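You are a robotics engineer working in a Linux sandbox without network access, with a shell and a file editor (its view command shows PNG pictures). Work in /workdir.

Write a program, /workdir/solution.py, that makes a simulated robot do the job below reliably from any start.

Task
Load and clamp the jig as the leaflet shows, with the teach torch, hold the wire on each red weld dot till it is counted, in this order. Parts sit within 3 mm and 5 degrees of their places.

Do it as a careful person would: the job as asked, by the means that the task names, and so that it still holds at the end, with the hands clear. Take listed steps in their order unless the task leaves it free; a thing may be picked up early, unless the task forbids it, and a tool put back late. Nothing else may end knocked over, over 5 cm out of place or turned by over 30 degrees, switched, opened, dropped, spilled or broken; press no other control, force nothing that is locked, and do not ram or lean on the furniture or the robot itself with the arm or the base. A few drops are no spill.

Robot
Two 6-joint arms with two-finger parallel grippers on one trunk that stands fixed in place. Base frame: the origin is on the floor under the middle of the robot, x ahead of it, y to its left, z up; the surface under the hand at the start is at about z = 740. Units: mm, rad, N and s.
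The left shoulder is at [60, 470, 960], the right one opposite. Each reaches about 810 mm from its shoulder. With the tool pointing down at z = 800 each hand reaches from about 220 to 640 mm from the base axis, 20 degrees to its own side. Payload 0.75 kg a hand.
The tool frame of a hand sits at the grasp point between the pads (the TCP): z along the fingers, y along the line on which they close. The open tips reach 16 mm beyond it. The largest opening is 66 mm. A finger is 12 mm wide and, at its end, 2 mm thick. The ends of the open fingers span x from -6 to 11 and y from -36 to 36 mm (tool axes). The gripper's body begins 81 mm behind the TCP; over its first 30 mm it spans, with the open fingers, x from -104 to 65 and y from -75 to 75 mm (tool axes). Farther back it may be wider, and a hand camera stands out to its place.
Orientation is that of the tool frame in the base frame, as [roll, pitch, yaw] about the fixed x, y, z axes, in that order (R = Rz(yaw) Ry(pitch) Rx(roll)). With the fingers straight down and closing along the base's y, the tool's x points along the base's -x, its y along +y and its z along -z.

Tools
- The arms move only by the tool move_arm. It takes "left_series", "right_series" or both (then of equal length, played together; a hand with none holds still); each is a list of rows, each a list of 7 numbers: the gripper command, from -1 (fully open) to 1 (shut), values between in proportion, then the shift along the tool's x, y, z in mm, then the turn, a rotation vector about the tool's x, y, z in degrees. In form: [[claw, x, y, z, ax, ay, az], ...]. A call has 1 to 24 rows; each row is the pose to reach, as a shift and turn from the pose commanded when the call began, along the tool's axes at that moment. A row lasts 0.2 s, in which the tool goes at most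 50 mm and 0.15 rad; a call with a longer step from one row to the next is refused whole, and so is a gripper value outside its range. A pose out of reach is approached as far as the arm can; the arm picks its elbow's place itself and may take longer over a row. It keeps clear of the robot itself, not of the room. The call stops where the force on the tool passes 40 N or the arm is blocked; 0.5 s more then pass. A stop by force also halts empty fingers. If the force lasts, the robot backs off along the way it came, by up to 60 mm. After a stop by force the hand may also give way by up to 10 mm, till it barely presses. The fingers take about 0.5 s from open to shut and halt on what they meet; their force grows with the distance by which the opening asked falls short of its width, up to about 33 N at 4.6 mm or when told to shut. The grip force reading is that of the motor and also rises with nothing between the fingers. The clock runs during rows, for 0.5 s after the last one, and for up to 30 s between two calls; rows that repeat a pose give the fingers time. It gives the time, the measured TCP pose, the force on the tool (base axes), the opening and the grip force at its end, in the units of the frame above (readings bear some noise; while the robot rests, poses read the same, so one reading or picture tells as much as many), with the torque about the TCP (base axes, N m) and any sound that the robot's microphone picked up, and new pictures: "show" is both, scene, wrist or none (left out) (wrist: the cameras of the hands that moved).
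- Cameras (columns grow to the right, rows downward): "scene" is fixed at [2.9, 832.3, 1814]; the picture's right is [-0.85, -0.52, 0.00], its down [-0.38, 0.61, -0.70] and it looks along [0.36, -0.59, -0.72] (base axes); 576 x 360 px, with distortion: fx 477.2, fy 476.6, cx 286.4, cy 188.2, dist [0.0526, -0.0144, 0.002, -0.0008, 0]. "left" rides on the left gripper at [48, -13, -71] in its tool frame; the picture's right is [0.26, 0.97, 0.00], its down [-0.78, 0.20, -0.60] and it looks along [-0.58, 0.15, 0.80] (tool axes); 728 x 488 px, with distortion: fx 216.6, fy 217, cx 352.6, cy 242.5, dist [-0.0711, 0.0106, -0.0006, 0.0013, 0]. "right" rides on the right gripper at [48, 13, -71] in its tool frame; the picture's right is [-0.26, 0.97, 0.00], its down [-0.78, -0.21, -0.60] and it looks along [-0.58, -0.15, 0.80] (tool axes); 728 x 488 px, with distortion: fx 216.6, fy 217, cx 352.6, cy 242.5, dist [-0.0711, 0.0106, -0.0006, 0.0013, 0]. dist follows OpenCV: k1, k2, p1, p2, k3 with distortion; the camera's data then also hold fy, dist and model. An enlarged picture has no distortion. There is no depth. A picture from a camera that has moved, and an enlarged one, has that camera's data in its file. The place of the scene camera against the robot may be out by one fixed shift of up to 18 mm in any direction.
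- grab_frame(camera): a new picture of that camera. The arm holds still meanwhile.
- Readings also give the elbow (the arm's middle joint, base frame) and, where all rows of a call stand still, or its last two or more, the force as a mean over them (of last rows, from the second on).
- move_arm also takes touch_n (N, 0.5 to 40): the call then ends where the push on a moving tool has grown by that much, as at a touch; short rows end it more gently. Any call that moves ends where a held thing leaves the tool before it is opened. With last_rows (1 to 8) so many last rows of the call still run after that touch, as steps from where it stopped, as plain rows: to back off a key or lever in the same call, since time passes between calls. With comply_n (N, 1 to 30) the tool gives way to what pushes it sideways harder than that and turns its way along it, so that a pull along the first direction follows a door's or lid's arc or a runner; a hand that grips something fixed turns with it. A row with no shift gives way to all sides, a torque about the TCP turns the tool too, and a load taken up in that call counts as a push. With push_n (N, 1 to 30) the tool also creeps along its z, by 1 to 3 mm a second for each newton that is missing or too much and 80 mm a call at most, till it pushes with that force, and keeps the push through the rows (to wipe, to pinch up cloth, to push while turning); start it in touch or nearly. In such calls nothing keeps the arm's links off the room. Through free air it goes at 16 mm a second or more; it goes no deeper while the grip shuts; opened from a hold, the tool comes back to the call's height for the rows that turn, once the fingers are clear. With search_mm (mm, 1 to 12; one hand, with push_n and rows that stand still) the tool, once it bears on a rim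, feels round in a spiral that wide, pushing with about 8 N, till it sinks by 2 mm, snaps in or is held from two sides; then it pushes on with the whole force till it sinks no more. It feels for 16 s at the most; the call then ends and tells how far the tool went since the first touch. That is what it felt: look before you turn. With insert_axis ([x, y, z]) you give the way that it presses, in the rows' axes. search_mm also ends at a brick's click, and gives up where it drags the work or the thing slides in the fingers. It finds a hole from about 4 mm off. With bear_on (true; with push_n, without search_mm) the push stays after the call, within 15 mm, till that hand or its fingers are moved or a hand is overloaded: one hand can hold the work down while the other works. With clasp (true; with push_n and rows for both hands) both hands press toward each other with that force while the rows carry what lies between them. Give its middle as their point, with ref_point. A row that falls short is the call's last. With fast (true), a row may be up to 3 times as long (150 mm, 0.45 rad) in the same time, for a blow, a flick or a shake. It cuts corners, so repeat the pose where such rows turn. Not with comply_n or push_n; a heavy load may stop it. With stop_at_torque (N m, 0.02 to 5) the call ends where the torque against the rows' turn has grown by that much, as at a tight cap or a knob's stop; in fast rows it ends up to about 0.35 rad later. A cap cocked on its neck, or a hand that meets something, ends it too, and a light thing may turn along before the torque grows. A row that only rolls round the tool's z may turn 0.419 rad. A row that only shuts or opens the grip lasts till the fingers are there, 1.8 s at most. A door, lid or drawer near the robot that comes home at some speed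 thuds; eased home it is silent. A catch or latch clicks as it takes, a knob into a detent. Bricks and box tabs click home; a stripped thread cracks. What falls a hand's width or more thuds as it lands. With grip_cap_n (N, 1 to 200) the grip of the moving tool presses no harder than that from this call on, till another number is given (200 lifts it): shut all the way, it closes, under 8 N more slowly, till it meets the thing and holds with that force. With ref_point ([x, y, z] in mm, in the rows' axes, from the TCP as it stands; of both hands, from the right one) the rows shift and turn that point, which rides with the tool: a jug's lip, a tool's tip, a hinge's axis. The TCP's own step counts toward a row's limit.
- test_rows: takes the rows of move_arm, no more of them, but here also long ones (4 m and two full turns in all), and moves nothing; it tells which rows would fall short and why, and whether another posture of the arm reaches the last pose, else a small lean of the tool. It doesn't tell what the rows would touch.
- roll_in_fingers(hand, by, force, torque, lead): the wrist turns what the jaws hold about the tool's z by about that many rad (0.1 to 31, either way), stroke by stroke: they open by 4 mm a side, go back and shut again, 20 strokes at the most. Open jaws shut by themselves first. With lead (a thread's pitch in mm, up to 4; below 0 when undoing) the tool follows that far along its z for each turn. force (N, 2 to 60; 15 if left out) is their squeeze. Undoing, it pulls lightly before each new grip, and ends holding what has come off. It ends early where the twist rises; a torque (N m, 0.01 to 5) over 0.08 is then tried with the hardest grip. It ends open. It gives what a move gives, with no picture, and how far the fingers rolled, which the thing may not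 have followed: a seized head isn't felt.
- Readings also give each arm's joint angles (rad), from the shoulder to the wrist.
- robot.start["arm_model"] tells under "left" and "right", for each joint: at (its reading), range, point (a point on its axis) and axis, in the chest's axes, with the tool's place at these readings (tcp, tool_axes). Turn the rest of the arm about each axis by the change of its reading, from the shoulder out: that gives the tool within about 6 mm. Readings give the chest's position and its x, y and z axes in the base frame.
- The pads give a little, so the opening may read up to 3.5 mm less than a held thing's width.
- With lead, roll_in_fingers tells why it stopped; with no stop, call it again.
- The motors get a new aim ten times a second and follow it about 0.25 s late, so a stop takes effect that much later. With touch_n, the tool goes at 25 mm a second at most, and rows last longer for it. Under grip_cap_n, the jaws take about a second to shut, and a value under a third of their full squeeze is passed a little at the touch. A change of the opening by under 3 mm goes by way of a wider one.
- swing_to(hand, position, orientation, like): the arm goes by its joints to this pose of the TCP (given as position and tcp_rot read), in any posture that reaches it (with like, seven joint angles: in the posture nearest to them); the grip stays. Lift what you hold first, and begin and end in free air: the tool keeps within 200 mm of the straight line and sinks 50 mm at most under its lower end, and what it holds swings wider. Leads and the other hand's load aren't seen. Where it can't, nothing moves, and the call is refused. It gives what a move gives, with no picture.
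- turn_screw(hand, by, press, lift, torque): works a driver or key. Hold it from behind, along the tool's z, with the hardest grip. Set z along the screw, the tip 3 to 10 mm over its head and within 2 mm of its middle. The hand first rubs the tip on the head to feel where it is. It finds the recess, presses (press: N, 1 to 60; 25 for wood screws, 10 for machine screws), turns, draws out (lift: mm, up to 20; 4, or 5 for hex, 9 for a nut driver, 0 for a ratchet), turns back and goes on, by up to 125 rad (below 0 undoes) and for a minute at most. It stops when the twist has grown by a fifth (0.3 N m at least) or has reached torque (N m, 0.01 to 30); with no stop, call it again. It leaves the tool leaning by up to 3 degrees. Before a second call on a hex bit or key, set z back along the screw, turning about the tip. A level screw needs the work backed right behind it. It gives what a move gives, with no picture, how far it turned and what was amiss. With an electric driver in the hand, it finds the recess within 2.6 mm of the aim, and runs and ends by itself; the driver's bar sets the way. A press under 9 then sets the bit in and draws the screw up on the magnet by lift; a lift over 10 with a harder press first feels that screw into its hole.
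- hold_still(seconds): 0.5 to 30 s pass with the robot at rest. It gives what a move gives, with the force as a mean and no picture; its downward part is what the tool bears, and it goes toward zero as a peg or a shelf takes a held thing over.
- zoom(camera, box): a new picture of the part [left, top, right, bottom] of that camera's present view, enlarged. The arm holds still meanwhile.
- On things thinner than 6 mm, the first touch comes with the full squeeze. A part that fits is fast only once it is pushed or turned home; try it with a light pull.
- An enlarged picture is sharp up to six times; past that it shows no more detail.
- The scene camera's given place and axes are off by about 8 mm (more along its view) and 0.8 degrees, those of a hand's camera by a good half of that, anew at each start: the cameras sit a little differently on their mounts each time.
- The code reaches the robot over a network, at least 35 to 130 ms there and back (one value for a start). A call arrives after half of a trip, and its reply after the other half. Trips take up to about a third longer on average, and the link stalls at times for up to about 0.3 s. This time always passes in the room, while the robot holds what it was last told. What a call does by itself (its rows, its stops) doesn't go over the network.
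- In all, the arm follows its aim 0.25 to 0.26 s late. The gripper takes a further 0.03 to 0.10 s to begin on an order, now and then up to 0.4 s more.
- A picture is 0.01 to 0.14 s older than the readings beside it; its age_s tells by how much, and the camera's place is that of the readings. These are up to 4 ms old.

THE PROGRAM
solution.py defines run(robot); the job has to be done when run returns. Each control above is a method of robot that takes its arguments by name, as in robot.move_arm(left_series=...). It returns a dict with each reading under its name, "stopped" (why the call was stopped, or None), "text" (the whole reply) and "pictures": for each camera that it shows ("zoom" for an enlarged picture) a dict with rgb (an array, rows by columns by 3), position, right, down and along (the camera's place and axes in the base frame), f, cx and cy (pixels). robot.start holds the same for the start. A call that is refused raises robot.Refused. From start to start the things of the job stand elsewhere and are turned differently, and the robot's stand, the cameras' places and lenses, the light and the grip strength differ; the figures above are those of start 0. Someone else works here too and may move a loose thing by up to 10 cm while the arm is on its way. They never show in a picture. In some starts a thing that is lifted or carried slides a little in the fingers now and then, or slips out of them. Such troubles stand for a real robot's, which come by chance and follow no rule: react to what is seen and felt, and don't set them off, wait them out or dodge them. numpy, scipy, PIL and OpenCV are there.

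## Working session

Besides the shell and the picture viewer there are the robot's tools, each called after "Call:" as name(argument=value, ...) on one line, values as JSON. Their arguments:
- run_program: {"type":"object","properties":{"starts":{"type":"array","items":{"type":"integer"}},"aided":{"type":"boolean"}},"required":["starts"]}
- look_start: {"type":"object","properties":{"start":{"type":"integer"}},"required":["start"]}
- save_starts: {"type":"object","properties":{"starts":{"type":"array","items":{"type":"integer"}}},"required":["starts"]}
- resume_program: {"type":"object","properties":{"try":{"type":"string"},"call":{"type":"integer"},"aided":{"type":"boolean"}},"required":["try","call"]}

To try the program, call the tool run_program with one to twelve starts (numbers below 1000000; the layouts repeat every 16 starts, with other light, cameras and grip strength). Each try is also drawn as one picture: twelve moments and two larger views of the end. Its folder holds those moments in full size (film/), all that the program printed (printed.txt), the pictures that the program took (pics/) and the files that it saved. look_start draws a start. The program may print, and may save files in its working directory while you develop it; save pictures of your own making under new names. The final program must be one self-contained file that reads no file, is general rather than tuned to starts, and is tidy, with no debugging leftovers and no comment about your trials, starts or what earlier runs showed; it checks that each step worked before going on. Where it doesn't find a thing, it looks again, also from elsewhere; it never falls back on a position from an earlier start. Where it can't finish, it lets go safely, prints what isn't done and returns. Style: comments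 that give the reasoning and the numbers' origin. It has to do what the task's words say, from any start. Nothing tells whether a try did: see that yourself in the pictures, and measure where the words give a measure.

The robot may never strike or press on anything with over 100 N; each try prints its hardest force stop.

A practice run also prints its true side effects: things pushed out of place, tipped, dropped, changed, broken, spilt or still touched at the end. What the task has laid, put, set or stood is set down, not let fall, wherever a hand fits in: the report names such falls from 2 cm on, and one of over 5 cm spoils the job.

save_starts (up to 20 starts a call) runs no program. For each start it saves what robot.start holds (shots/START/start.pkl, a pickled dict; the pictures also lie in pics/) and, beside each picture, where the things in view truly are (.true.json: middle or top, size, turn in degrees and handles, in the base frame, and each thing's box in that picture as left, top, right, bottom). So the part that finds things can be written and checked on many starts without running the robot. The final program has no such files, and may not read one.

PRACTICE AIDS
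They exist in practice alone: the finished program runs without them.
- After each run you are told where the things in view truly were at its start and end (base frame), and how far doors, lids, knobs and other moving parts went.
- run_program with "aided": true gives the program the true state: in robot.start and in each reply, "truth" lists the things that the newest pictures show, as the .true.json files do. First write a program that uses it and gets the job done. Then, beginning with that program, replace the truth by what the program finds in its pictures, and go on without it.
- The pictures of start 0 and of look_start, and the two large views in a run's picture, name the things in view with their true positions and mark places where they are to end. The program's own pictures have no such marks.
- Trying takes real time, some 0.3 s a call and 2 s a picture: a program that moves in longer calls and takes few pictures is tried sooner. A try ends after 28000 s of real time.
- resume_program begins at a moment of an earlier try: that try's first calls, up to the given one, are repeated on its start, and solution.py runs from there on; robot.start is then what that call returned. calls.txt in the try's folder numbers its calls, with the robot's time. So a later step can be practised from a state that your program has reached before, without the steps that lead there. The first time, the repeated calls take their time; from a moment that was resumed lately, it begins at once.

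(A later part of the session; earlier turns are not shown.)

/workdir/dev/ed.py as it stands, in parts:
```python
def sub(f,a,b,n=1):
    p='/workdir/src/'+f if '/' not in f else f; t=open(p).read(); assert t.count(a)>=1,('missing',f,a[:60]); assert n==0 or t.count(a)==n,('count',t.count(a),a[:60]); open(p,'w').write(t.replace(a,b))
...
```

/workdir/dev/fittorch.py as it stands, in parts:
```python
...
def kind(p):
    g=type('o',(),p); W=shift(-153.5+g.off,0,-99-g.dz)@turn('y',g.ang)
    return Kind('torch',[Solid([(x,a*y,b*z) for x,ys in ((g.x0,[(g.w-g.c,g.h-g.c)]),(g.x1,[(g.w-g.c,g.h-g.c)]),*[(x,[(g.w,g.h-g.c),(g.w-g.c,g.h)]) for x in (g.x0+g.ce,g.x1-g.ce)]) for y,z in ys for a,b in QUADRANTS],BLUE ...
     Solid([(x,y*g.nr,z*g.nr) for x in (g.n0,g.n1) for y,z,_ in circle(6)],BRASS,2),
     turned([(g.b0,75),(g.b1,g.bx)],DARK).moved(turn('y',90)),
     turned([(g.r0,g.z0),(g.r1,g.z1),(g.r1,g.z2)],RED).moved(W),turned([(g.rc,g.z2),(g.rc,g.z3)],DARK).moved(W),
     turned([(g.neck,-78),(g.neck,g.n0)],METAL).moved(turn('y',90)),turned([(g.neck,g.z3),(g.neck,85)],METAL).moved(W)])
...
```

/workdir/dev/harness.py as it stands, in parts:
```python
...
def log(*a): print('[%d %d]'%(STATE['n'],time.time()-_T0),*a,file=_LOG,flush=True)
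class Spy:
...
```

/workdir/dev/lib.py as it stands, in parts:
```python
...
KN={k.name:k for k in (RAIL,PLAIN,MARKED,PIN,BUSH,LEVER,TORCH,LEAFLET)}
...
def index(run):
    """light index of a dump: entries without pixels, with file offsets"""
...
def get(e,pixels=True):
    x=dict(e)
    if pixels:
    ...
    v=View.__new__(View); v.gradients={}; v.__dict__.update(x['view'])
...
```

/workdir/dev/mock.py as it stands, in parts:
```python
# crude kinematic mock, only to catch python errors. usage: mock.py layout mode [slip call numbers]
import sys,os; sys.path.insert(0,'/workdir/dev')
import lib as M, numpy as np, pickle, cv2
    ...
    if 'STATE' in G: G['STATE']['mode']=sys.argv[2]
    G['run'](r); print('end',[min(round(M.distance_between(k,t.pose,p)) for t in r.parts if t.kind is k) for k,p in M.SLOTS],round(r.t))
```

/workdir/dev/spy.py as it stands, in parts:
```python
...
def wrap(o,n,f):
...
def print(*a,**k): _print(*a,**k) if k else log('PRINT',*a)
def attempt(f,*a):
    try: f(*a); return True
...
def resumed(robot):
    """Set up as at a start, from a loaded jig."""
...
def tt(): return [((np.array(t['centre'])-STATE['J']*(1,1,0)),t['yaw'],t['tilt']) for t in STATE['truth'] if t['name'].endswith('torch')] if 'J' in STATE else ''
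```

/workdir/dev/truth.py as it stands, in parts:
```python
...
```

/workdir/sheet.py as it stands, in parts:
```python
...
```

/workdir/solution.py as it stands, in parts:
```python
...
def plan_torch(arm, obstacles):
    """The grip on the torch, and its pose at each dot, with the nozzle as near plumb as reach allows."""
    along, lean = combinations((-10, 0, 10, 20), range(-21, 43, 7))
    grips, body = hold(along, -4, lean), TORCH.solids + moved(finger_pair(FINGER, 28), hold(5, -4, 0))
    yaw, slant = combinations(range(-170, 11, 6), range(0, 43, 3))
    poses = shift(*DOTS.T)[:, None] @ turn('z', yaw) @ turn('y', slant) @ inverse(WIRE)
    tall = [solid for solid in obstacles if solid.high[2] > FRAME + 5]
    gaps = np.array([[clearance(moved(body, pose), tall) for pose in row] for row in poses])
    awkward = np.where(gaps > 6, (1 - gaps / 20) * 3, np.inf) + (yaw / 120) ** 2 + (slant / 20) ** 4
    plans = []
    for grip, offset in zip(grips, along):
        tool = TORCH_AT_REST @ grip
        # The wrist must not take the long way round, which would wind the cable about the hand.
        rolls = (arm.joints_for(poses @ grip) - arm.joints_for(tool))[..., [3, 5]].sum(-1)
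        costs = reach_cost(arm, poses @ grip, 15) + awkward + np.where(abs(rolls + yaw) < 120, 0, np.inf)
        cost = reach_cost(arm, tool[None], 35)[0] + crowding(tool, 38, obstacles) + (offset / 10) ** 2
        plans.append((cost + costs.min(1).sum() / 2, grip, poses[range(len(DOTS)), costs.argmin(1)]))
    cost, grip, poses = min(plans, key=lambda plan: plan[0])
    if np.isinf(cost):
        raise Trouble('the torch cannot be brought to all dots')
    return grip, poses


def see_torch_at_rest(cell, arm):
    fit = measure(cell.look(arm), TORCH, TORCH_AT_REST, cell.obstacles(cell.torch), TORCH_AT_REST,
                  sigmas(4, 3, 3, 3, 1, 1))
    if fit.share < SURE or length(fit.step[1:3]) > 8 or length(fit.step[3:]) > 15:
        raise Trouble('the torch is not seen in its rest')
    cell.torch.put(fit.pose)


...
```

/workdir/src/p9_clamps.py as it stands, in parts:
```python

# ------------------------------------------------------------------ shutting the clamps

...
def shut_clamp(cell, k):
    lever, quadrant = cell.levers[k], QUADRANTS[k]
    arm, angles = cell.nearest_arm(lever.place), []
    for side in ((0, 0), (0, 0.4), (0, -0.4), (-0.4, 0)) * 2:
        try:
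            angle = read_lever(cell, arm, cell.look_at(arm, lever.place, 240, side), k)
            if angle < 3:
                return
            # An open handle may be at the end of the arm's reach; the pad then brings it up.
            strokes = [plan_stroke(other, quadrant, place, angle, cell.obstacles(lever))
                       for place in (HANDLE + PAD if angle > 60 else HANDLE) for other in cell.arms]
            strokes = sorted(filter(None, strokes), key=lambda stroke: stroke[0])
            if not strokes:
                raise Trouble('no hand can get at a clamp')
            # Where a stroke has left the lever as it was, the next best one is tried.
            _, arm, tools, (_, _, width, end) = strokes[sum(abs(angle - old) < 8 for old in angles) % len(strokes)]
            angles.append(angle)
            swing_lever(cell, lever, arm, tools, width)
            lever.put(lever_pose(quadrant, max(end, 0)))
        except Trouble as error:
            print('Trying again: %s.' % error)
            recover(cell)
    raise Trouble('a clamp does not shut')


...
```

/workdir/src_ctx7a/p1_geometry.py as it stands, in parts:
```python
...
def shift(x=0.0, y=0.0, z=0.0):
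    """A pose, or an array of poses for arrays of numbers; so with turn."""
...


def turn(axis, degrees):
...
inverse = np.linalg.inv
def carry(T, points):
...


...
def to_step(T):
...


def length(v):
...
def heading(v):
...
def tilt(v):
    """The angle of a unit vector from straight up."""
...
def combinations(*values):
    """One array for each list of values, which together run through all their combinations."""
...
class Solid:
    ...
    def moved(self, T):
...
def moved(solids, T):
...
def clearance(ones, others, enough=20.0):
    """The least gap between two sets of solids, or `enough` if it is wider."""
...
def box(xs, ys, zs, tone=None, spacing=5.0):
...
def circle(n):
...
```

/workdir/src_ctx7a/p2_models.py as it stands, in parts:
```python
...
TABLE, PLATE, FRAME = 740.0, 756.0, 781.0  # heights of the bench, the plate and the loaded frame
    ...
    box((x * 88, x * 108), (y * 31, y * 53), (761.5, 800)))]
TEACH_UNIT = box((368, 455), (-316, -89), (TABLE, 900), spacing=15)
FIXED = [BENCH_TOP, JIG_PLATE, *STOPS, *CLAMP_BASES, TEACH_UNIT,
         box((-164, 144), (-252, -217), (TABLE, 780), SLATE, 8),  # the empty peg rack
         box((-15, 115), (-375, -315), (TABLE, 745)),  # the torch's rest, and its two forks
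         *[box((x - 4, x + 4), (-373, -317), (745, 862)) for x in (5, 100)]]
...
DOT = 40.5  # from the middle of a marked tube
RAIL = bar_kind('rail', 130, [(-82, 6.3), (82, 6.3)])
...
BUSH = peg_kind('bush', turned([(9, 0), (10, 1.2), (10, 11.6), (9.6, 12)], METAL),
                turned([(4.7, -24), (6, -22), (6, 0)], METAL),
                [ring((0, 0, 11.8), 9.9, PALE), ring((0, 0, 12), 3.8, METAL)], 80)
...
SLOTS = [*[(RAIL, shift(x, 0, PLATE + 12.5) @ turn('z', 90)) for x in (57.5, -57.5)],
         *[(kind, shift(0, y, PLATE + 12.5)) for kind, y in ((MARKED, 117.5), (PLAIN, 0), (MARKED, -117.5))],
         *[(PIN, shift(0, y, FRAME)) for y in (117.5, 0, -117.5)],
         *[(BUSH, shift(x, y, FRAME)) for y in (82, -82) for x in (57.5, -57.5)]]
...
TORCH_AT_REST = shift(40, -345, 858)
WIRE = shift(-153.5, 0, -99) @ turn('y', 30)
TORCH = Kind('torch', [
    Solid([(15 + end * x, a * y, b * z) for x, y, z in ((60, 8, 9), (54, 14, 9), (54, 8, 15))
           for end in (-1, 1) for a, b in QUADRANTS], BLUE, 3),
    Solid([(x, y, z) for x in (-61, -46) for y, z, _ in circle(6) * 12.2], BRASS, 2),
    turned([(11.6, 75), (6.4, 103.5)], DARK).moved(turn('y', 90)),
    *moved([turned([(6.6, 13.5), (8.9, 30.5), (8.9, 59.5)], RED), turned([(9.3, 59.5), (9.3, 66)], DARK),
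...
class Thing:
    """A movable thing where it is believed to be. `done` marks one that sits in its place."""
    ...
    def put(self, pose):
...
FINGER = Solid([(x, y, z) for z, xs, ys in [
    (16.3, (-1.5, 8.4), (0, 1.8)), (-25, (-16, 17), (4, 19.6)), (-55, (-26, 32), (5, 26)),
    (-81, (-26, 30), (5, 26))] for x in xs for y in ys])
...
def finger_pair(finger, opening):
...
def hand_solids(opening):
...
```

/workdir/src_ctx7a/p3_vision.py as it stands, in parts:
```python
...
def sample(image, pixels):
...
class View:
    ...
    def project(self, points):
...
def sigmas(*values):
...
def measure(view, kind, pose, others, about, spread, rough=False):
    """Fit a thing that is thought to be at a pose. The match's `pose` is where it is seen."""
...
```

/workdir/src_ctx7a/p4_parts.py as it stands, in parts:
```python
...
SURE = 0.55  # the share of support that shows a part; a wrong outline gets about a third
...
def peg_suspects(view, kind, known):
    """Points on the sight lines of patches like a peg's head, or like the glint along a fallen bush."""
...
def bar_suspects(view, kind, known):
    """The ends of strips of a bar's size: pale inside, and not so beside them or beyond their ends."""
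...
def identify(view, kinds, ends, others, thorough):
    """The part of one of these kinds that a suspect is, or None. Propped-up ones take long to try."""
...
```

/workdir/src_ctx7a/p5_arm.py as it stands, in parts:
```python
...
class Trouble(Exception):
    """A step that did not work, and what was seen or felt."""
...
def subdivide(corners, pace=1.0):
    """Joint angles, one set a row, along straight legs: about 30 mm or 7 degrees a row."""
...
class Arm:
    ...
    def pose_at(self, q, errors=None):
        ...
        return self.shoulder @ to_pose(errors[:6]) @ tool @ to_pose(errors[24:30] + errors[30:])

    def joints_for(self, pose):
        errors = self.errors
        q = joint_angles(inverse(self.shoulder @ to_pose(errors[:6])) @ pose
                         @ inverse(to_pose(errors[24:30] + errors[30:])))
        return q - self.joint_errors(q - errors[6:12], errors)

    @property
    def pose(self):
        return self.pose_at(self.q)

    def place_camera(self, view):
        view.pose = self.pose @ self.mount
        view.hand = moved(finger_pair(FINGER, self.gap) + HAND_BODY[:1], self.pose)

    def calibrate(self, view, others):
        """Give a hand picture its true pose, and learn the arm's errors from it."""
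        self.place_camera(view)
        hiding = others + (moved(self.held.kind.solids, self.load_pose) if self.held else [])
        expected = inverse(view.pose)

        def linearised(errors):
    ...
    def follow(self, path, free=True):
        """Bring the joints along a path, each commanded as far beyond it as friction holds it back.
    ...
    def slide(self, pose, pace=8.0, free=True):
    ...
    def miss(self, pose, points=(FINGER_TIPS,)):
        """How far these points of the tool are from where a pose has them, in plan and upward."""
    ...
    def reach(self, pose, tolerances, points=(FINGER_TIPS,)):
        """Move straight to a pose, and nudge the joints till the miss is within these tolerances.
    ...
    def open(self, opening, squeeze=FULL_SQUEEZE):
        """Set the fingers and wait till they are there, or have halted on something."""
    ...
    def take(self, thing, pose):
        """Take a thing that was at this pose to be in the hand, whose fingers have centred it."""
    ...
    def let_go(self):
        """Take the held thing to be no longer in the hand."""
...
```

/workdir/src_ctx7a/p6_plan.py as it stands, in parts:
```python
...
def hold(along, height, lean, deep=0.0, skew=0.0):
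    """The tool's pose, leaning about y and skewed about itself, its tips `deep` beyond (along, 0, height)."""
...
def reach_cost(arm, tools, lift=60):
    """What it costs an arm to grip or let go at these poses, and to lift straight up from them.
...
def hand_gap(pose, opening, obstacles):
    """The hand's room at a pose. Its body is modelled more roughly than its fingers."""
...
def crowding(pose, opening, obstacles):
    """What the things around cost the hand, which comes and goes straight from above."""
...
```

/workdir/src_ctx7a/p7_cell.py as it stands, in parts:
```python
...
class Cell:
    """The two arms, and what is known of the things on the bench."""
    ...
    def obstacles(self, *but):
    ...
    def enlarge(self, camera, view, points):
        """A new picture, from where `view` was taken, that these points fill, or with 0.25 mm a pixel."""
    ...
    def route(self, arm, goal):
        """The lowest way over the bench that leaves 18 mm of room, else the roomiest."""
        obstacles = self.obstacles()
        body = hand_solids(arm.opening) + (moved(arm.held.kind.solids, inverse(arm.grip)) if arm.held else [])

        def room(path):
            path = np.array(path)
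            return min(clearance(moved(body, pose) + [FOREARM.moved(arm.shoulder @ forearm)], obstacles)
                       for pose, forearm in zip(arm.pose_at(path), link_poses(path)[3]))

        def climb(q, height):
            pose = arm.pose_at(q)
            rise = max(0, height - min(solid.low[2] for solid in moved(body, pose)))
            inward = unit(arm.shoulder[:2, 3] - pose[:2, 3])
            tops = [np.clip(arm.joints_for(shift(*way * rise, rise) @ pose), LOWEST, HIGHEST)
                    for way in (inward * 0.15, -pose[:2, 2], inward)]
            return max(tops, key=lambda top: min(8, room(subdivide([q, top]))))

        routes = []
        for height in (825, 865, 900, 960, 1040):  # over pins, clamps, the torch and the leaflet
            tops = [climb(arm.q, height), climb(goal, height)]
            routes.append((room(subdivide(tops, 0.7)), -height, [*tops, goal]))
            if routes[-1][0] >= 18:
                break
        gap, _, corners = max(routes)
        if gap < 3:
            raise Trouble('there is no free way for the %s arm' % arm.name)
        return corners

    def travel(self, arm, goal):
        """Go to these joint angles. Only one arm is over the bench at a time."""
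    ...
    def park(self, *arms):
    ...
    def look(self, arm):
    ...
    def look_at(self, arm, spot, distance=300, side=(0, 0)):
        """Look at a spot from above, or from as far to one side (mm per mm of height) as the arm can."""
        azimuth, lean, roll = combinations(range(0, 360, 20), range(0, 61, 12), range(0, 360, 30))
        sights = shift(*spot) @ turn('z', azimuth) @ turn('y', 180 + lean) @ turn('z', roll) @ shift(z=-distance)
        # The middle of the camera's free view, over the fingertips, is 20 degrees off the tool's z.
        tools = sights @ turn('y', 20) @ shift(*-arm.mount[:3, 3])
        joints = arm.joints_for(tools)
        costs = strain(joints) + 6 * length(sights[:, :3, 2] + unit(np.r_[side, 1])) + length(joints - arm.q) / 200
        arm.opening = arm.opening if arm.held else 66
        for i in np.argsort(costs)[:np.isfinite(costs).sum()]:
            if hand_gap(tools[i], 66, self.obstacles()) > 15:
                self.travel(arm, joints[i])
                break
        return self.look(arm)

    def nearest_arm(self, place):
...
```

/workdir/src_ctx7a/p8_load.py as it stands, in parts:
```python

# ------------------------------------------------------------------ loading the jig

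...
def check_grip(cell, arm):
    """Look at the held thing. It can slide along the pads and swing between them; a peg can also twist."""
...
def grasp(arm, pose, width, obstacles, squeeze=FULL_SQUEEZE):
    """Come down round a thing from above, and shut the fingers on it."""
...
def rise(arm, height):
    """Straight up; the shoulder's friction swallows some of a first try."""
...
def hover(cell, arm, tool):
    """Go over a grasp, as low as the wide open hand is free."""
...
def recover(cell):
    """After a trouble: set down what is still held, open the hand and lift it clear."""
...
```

```bash
cd /workdir/dev; export OMP_NUM_THREADS=1 OPENBLAS_NUM_THREADS=1; cat > ../src/pa_torch.py <<'E'


# ------------------------------------------------------------------ teaching the dots

DOTS = np.array([(x * DOT, y * 117.5, FRAME) for x, y in ((-1, -1), (1, -1), (1, 1), (-1, 1))])
# Once the jig is shut, the teach unit shows 'POINTS n/4'. These are the points of its display about
# the 'n/4', 1 mm apart, and the strokes of its digits, in mm to the right and down.
DISPLAY = combinations([365], range(-220, -290, -1), range(855, 805, -1)).T
DIGITS = [[(6, 1), (3, 3), (2, 10), (3, 17), (6, 18), (10, 17), (11, 10), (10, 3), (6, 1)],
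          [(2, 5), (7, 1), (7, 18), (2, 18), (12, 18)],
          [(2, 5), (4, 1), (9, 1), (11, 6), (2, 16), (2, 18), (12, 18)],
          [(2, 4), (4, 1), (9, 1), (11, 6), (6, 9), (11, 12), (10, 18), (4, 18), (1, 15)],
          [(10, 18), (10, 1), (8, 1), (1, 14), (13, 14)]]


def read_count(cell, arm):
    """How many dots the teach unit has counted, by the scene camera or else by the hand's."""
    for side in (None, (-1, 0), (-1, 0.5), (-1, -0.5)):
        view = cell.look_at(arm, (300, -250, 800), 300, side) if side else cell.enlarge('scene', cell.scene, DISPLAY)
        face, scores = sample(view.rgb, view.project(DISPLAY))[:, 1].reshape(70, 50).T, []
        for digit in DIGITS:
            strokes = [np.add(digit, 3), np.array([(19, 22), (23, 3)]), np.add(DIGITS[4], (25, 3))]
            text = cv2.GaussianBlur(cv2.polylines(np.zeros((26, 43), np.float32), strokes, False, 1, 2), (0, 0), 1)
            scores.append(cv2.matchTemplate(face, text, cv2.TM_CCOEFF_NORMED).max())
        if max(scores) > 0.8:  # the right digit scores 0.95, other words 0.5
            return np.argmax(scores)
    raise Trouble('the teach unit shows no count')


def plan_torch(arm, obstacles):
    """The grip on the torch, and its pose at each dot.

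    The nozzle points down but some 25 degrees off plumb, as it does from a level handle: the arm
    then reaches farther, and the wire slides less when the handle gives way between the pads.
    """
    along, lean = combinations((-10, 0, 10), range(-14, 29, 7))
    grips, body = hold(along, -4, lean), TORCH.solids + moved(finger_pair(FINGER, 28), hold(0, -4, 0))
    yaw, slant = combinations(range(-170, 11, 6), range(18, 43, 3))
    poses = shift(*DOTS.T)[:, None] @ turn('z', yaw) @ turn('y', slant) @ inverse(WIRE)
    tall = [solid for solid in obstacles if solid.high[2] > FRAME + 5]
    gaps = np.array([[clearance(moved(body, pose), tall) for pose in row] for row in poses])
    awkward = np.where(gaps > 6, 3 - gaps / 7, np.inf) + (yaw / 120) ** 2 + ((slant - 25) / 10) ** 2
    plans = []
    for grip, offset in zip(grips, along):
        tool = TORCH_AT_REST @ grip
        # The wrist must not take the long way round, which would wind the cable about the hand.
        rolls = (arm.joints_for(poses @ grip) - arm.joints_for(tool))[..., [3, 5]].sum(-1)
        costs = reach_cost(arm, poses @ grip, 25) + awkward + np.where(abs(rolls + yaw) < 120, 0, np.inf)
        cost = reach_cost(arm, tool[None])[0] + crowding(tool, 38, obstacles) + (offset / 10) ** 2
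        plans.append((cost + costs.min(1).sum() / 2, grip, poses[range(len(DOTS)), costs.argmin(1)]))
    cost, grip, poses = min(plans, key=lambda plan: plan[0])
    if np.isinf(cost):
        raise Trouble('the torch cannot be brought to all dots')
    return grip, poses


def see_torch_at_rest(cell, arm):
    fit = measure(cell.look(arm), TORCH, TORCH_AT_REST, cell.obstacles(cell.torch), TORCH_AT_REST,
                  sigmas(4, 3, 3, 3, 2, 1))
    if fit.share < SURE or length(fit.step[1:3]) > 8 or length(fit.step[3:]) > 15:
        raise Trouble('the torch is not seen in its rest')
    cell.torch.put(fit.pose)


def take_torch(cell, arm, grip):
    torch = cell.torch
    hover(cell, arm, TORCH_AT_REST @ grip)
    see_torch_at_rest(cell, arm)
    grasp(arm, torch.pose @ grip, 28, cell.obstacles(torch))
    arm.take(torch, torch.pose)
    rise(arm, 35)
    check_grip(cell, arm)


def touch_dot(cell, arm, pose, count):
    """Hold the wire on a dot, pressing a little more each time, and tell whether the count has risen."""
    cell.travel(arm, arm.joints_for(shift(z=20) @ pose @ arm.grip))
    check_grip(cell, arm)
    tool, wire = pose @ arm.grip, [carry(inverse(arm.grip), WIRE[:3, 3])]
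    # The shoulder alone brings it down, 1 mm for this turn; friction keeps the other joints as aimed.
    down, counted = np.array([0, 0.1, 0, 0, 0, 0]), False
    arm.reach(arm.pose_at(arm.joints_for(tool) - 4 * down), (0.8, 1.8), wire)
    for _ in range(7):
        arm.goal = arm.q
        path = subdivide([arm.q, arm.q + (1.5 + max(arm.miss(tool, wire)[1], 0)) * down], 0.06)
        arm.follow(path + path[-1:] * 6)  # with the call's end, 1.5 s at rest; the unit asks for 1 s
        depth = -arm.miss(tool, wire)[1]
        counted = depth > 0 and read_count(cell, arm) > count
        if counted or depth > 4:
            break
    rise(arm, 20)
    return counted or read_count(cell, arm) > count


def return_torch(cell, arm):
    # From high over the rest, the cable hangs down behind the rear fork and not into it.
    for x, z in ((40, 170), (0, 35)):
        cell.travel(arm, arm.joints_for(shift(x, 0, z) @ TORCH_AT_REST @ arm.grip))
    check_grip(cell, arm)
    arm.reach(shift(z=22) @ TORCH_AT_REST @ arm.grip, (1.5, 4))
    arm.slide(shift(z=-3) @ TORCH_AT_REST @ arm.grip, 4, free=False)
    arm.let_go()
    arm.open(46)
    rise(arm, 45)
    see_torch_at_rest(cell, arm)


def teach_dots(cell):
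    arm = cell.nearest_arm(cell.torch.place)
    grip, poses = plan_torch(arm, cell.obstacles(cell.torch))
    for count in range(read_count(cell, arm), len(DOTS)):
        # Where aiming at its middle does not count, the aim goes round it.
        for aside in [(0, 0, 0)] * 2 + list(2 * circle(6)):
            try:
                if not arm.held:
                    take_torch(cell, arm, grip)
                if touch_dot(cell, arm, shift(*aside) @ poses[count], count):
                    break
            except Trouble as error:
                print('Trying again: %s.' % error)
                if not arm.held:
                    recover(cell)
        else:
            raise Trouble('only %d dots are counted' % count)


# ------------------------------------------------------------------ the job

def tidy_up(cell):
    for arm in cell.arms:
        if arm.held is cell.torch:
            return_torch(cell, arm)


def clear_hands(cell):
    recover(cell)
    cell.park(*cell.arms)


def succeeds(step, cell):
    try:
        step(cell)
        return True
    except (Trouble, cell.robot.Refused) as error:
        print('Stopped: %s.' % error)
        return False


def run(robot):
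    cell = Cell(robot)
    steps = [(Cell.find_jig, 'finding the jig'), (load_jig, 'loading the jig'),
             (shut_clamps, 'shutting the clamps'), (teach_dots, 'teaching the weld dots')]
    while steps and succeeds(steps[0][0], cell):
        steps.pop(0)
    # These are done however far the job has got.
    steps += [step for step in ((tidy_up, 'putting the torch back'), (clear_hands, 'taking the hands clear'))
              if not succeeds(step[0], cell)]
    print('Not done: %s.' % ', '.join(name for _, name in steps) if steps
          else 'The jig is loaded and clamped, and all four dots are counted.')
E
cat > /tmp/e.py <<'E'
import sys; sys.path.insert(0,'/workdir/dev')
from ed import *
sub('p2_models.py',"box((368, 455)","box((364, 452)")
sub('p5_arm.py','''    @property
    def load_pose(self):''','''    @property
    def solids(self):
        """The hand and what it holds, in the tool's frame."""
        return hand_solids(self.opening) + (moved(self.held.kind.solids, inverse(self.grip)) if self.held else [])

    @property
    def load_pose(self):''')
sub('p7_cell.py','''        obstacles = self.obstacles()
        body = hand_solids(arm.opening) + (moved(arm.held.kind.solids, inverse(arm.grip)) if arm.held else [])
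''','''        obstacles, body = self.obstacles(), arm.solids
''')
sub('p7_cell.py',"if hand_gap(tools[i], 66, self.obstacles()) > 15:","if clearance(moved(arm.solids, tools[i]), self.obstacles()) > 18:")
E
python3 /tmp/e.py; cat > full.py <<'E'
def _count(old,c,a):
    r=old(c,a); log(' count',r,*([(a.load_pose@WIRE)[:3,3]-DOTS[length(DOTS-(a.load_pose@WIRE)[:3,3]).argmin()]] if a.held else [])); return r
def _rest(old,c,a):
    try: return old(c,a)
    finally: log('TORCH seen',STATE['cal'],'%.2f'%STATE['last'].share,STATE['last'].step,tt())
def _ptorch(old,a,o): g,P=old(a,o); log('TORCH',to_step(g),[(heading(p[:3,0]).round(),tilt((p@WIRE)[:3,2]).round()) for p in P]); return g,P
def _load(old,c):
    if not STATE['again']: return old(c)
    c.parts=[Thing(k,p) for k,p in SLOTS]
    for p in c.parts: p.done=True
for _n,_f in (('read_count',_count),('see_torch_at_rest',_rest),('plan_torch',_ptorch),('load_jig',_load)): wrap(globals(),_n,_f)
_run=run
def run(robot):
    robot=Spy(robot); STATE['again']=(resumed(robot) and SKIP_LOAD) or 'L' not in STATE.get('mode','L'); J=[t['centre'] for t in STATE['truth'] if t['name']=='small weld jig']
    if J: STATE['J']=np.array(J[0])
    STATE['limit']=6600; attempt(_run,robot); log('END',STATE['t'],np.bincount(STATE.get('nudges',[0])),round(time.process_time()))
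SKIP_LOAD=True
E
./build full; cat > /tmp/e.py <<'E'
import sys; sys.path.insert(0,'/workdir/dev')
from ed import *
sub('/workdir/dev/mock.py',"    G['run'](r);","""    got=set()
    def rc(c,a):
        if a.name in r.held:
            d=length(M.DOTS-(r.oth[4].pose@M.WIRE)[:3,3])
            if d.min()<3: got.add(d.argmin())
        return len(got)
    G['read_count']=rc
    G['run'](r);""")
E
python3 /tmp/e.py; for l in 7 11; do (timeout 550 python3 mock.py $l CT 2>&1 | tail -3; ./lg /tmp/mock$l | cut -c1-160 | tail -14) > /tmp/o$l & done; wait; cat /tmp/o7 /tmp/o11
```

```text
end [0, 0, 0, 0, 0, 0, 0, 0, 0, 0, 0, 0] 9
16 PRINT Stopped: the scene camera does not show the jig.
16 PRINT Not done: finding the jig, loading the jig, shutting the clamps, teaching the weld dots.
16 END 9.200000000000001 [1] 5

end [0, 0, 0, 0, 0, 0, 0, 0, 0, 0, 0, 0] 13
18 PRINT Stopped: the scene camera does not show the jig.
18 PRINT Not done: finding the jig, loading the jig, shutting the clamps, teaching the weld dots.
18 END 12.600000000000001 [1] 5
```

```bash
cd /workdir/dev; export OMP_NUM_THREADS=1 OPENBLAS_NUM_THREADS=1; (timeout 570 python3 mock.py 0 CT 2>&1 | tail -3; ./lg /tmp/mock0 | cut -c1-160 | tail -16) > /tmp/o0 & cat > /tmp/s.py <<'E'
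import sys; sys.path.insert(0,'/workdir/dev')
from lib import *
R='013_start25'
for e in index(R):
    if e['n']>60: break
    if e['tag']=='zoom': continue
    d=get(e); v=d['view']; th=[Thing(KN[a],p) for a,p in d['things'] if a in('clamp','torch','leaflet')]; so=sum([t.solids for t in th],[])
    out=[]
    for ends in bar_suspects(v,RAIL,so):
        p=identify(v,[RAIL],ends,FIXED+so,False); out.append((ends.mean(0)[:2].round(),round(identify.fit.share,2),bool(p)))
    print(e['n'],out,[x[0,:2].round().tolist() for x in peg_suspects(v,BUSH,so)])
E
python3 /tmp/s.py | sed 's/np.float64//g; s/array//g; s/\.0,/,/g; s/\.0\]/]/g'; wait; cat /tmp/o0
```

```text
10 [(([-160.,   10.]), (0.84), True)] [[148, 416], [106, 364], [-150, -108], [-150, -172], [22, 4], [-70, 222], [-166, 66], [-158, -22]]
25 [(([-160.,   12.]), (0.91), True)] [[12, 14], [12, 12], [-170, 132], [148, 178], [-166, 74], [-158, -20], [-162, 22], [-162, -68]]
32 [] [[-150, -108], [-152, -156]]
38 [(([-74., 454.]), (0.93), True)] [[150, 416], [16, 532], [-164, 374], [104, 366], [148, 176], [-68, 224], [-124, 208], [-122, 412]]
46 [] [[206, -82], [-158, -162], [-2, 30], [110, 362], [-164, 376], [142, 212], [148, 178], [-78, 218]]
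50 [(([-162.,   10.]), (0.9), True), (([-156.,  -42.]), (0.74), True)] [[-146, -162], [-150, -110], [-92, -72], [-160, -14], [-162, 20], [-158, -56]]
55 [(([-160.,   12.]), (0.84), True)] [[14, 14], [-106, -86], [-150, -108], [-170, 132], [-152, -168], [-162, 20], [-114, 208], [-166, 74]]
59 [] [[-170, 132], [-166, 76], [148, 176], [12, 2], [142, 212], [-114, 208], [-78, 218]]
end [0, 0, 0, 0, 0, 0, 0, 0, 0, 0, 0, 0] 372
129 grip c(- 0.0) 0.91/1 mv 0.0 [-1.1 -254.5 915.5] 
135 grip c(- 0.0) 0.90/1 mv 0.0 [79.8 -254.5 915.5] 
141 grip c(0.74 0.1) 0.90/1 mv 0.1 [-10.2 -21.7 907.8] 
148 grip c(0.73 0.1) 0.90/1 mv 0.1 [-10.1 -21.8 907.8] 
155 grip c(0.74 0.1) 0.90/1 mv 0.1 [-8.1 -21.7 907.9] 
162 grip c(0.75 0.1) 0.91/1 mv 0.1 [-9.1 -20 907.9] 
169 grip c(0.74 0.0) 0.91/1 mv 0.1 [-11.1 -20 907.9] 
176 grip c(0.75 0.0) 0.92/1 mv 0.0 [-12.1 -21.7 907.9] 
183 grip c(0.75 0.1) 0.92/1 mv 0.1 [-11.2 -23.4 907.9] 
190 grip c(0.74 0.0) 0.92/1 mv 0.0 [-9.1 -23.4 907.9] 
194 PRINT Stopped: only 2 dots are counted.
199 grip c(0.63 0.2) 0.89/1 mv 0.2 [39.9 -345.2 893.1] 
204 TORCH seen c(0.67 0.0) 0.88 [-.1 -.1 -3 .2 0 0] 
205 PRINT Not done: teaching the weld dots.
205 END 371.9000000000003 [25] 81
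```

```bash
cd /workdir
df -h /workdir | tail -1; du -sh runs
```

```text
/dev/vda        252G  6.9G   75G   9% /
4.5G	runs
```

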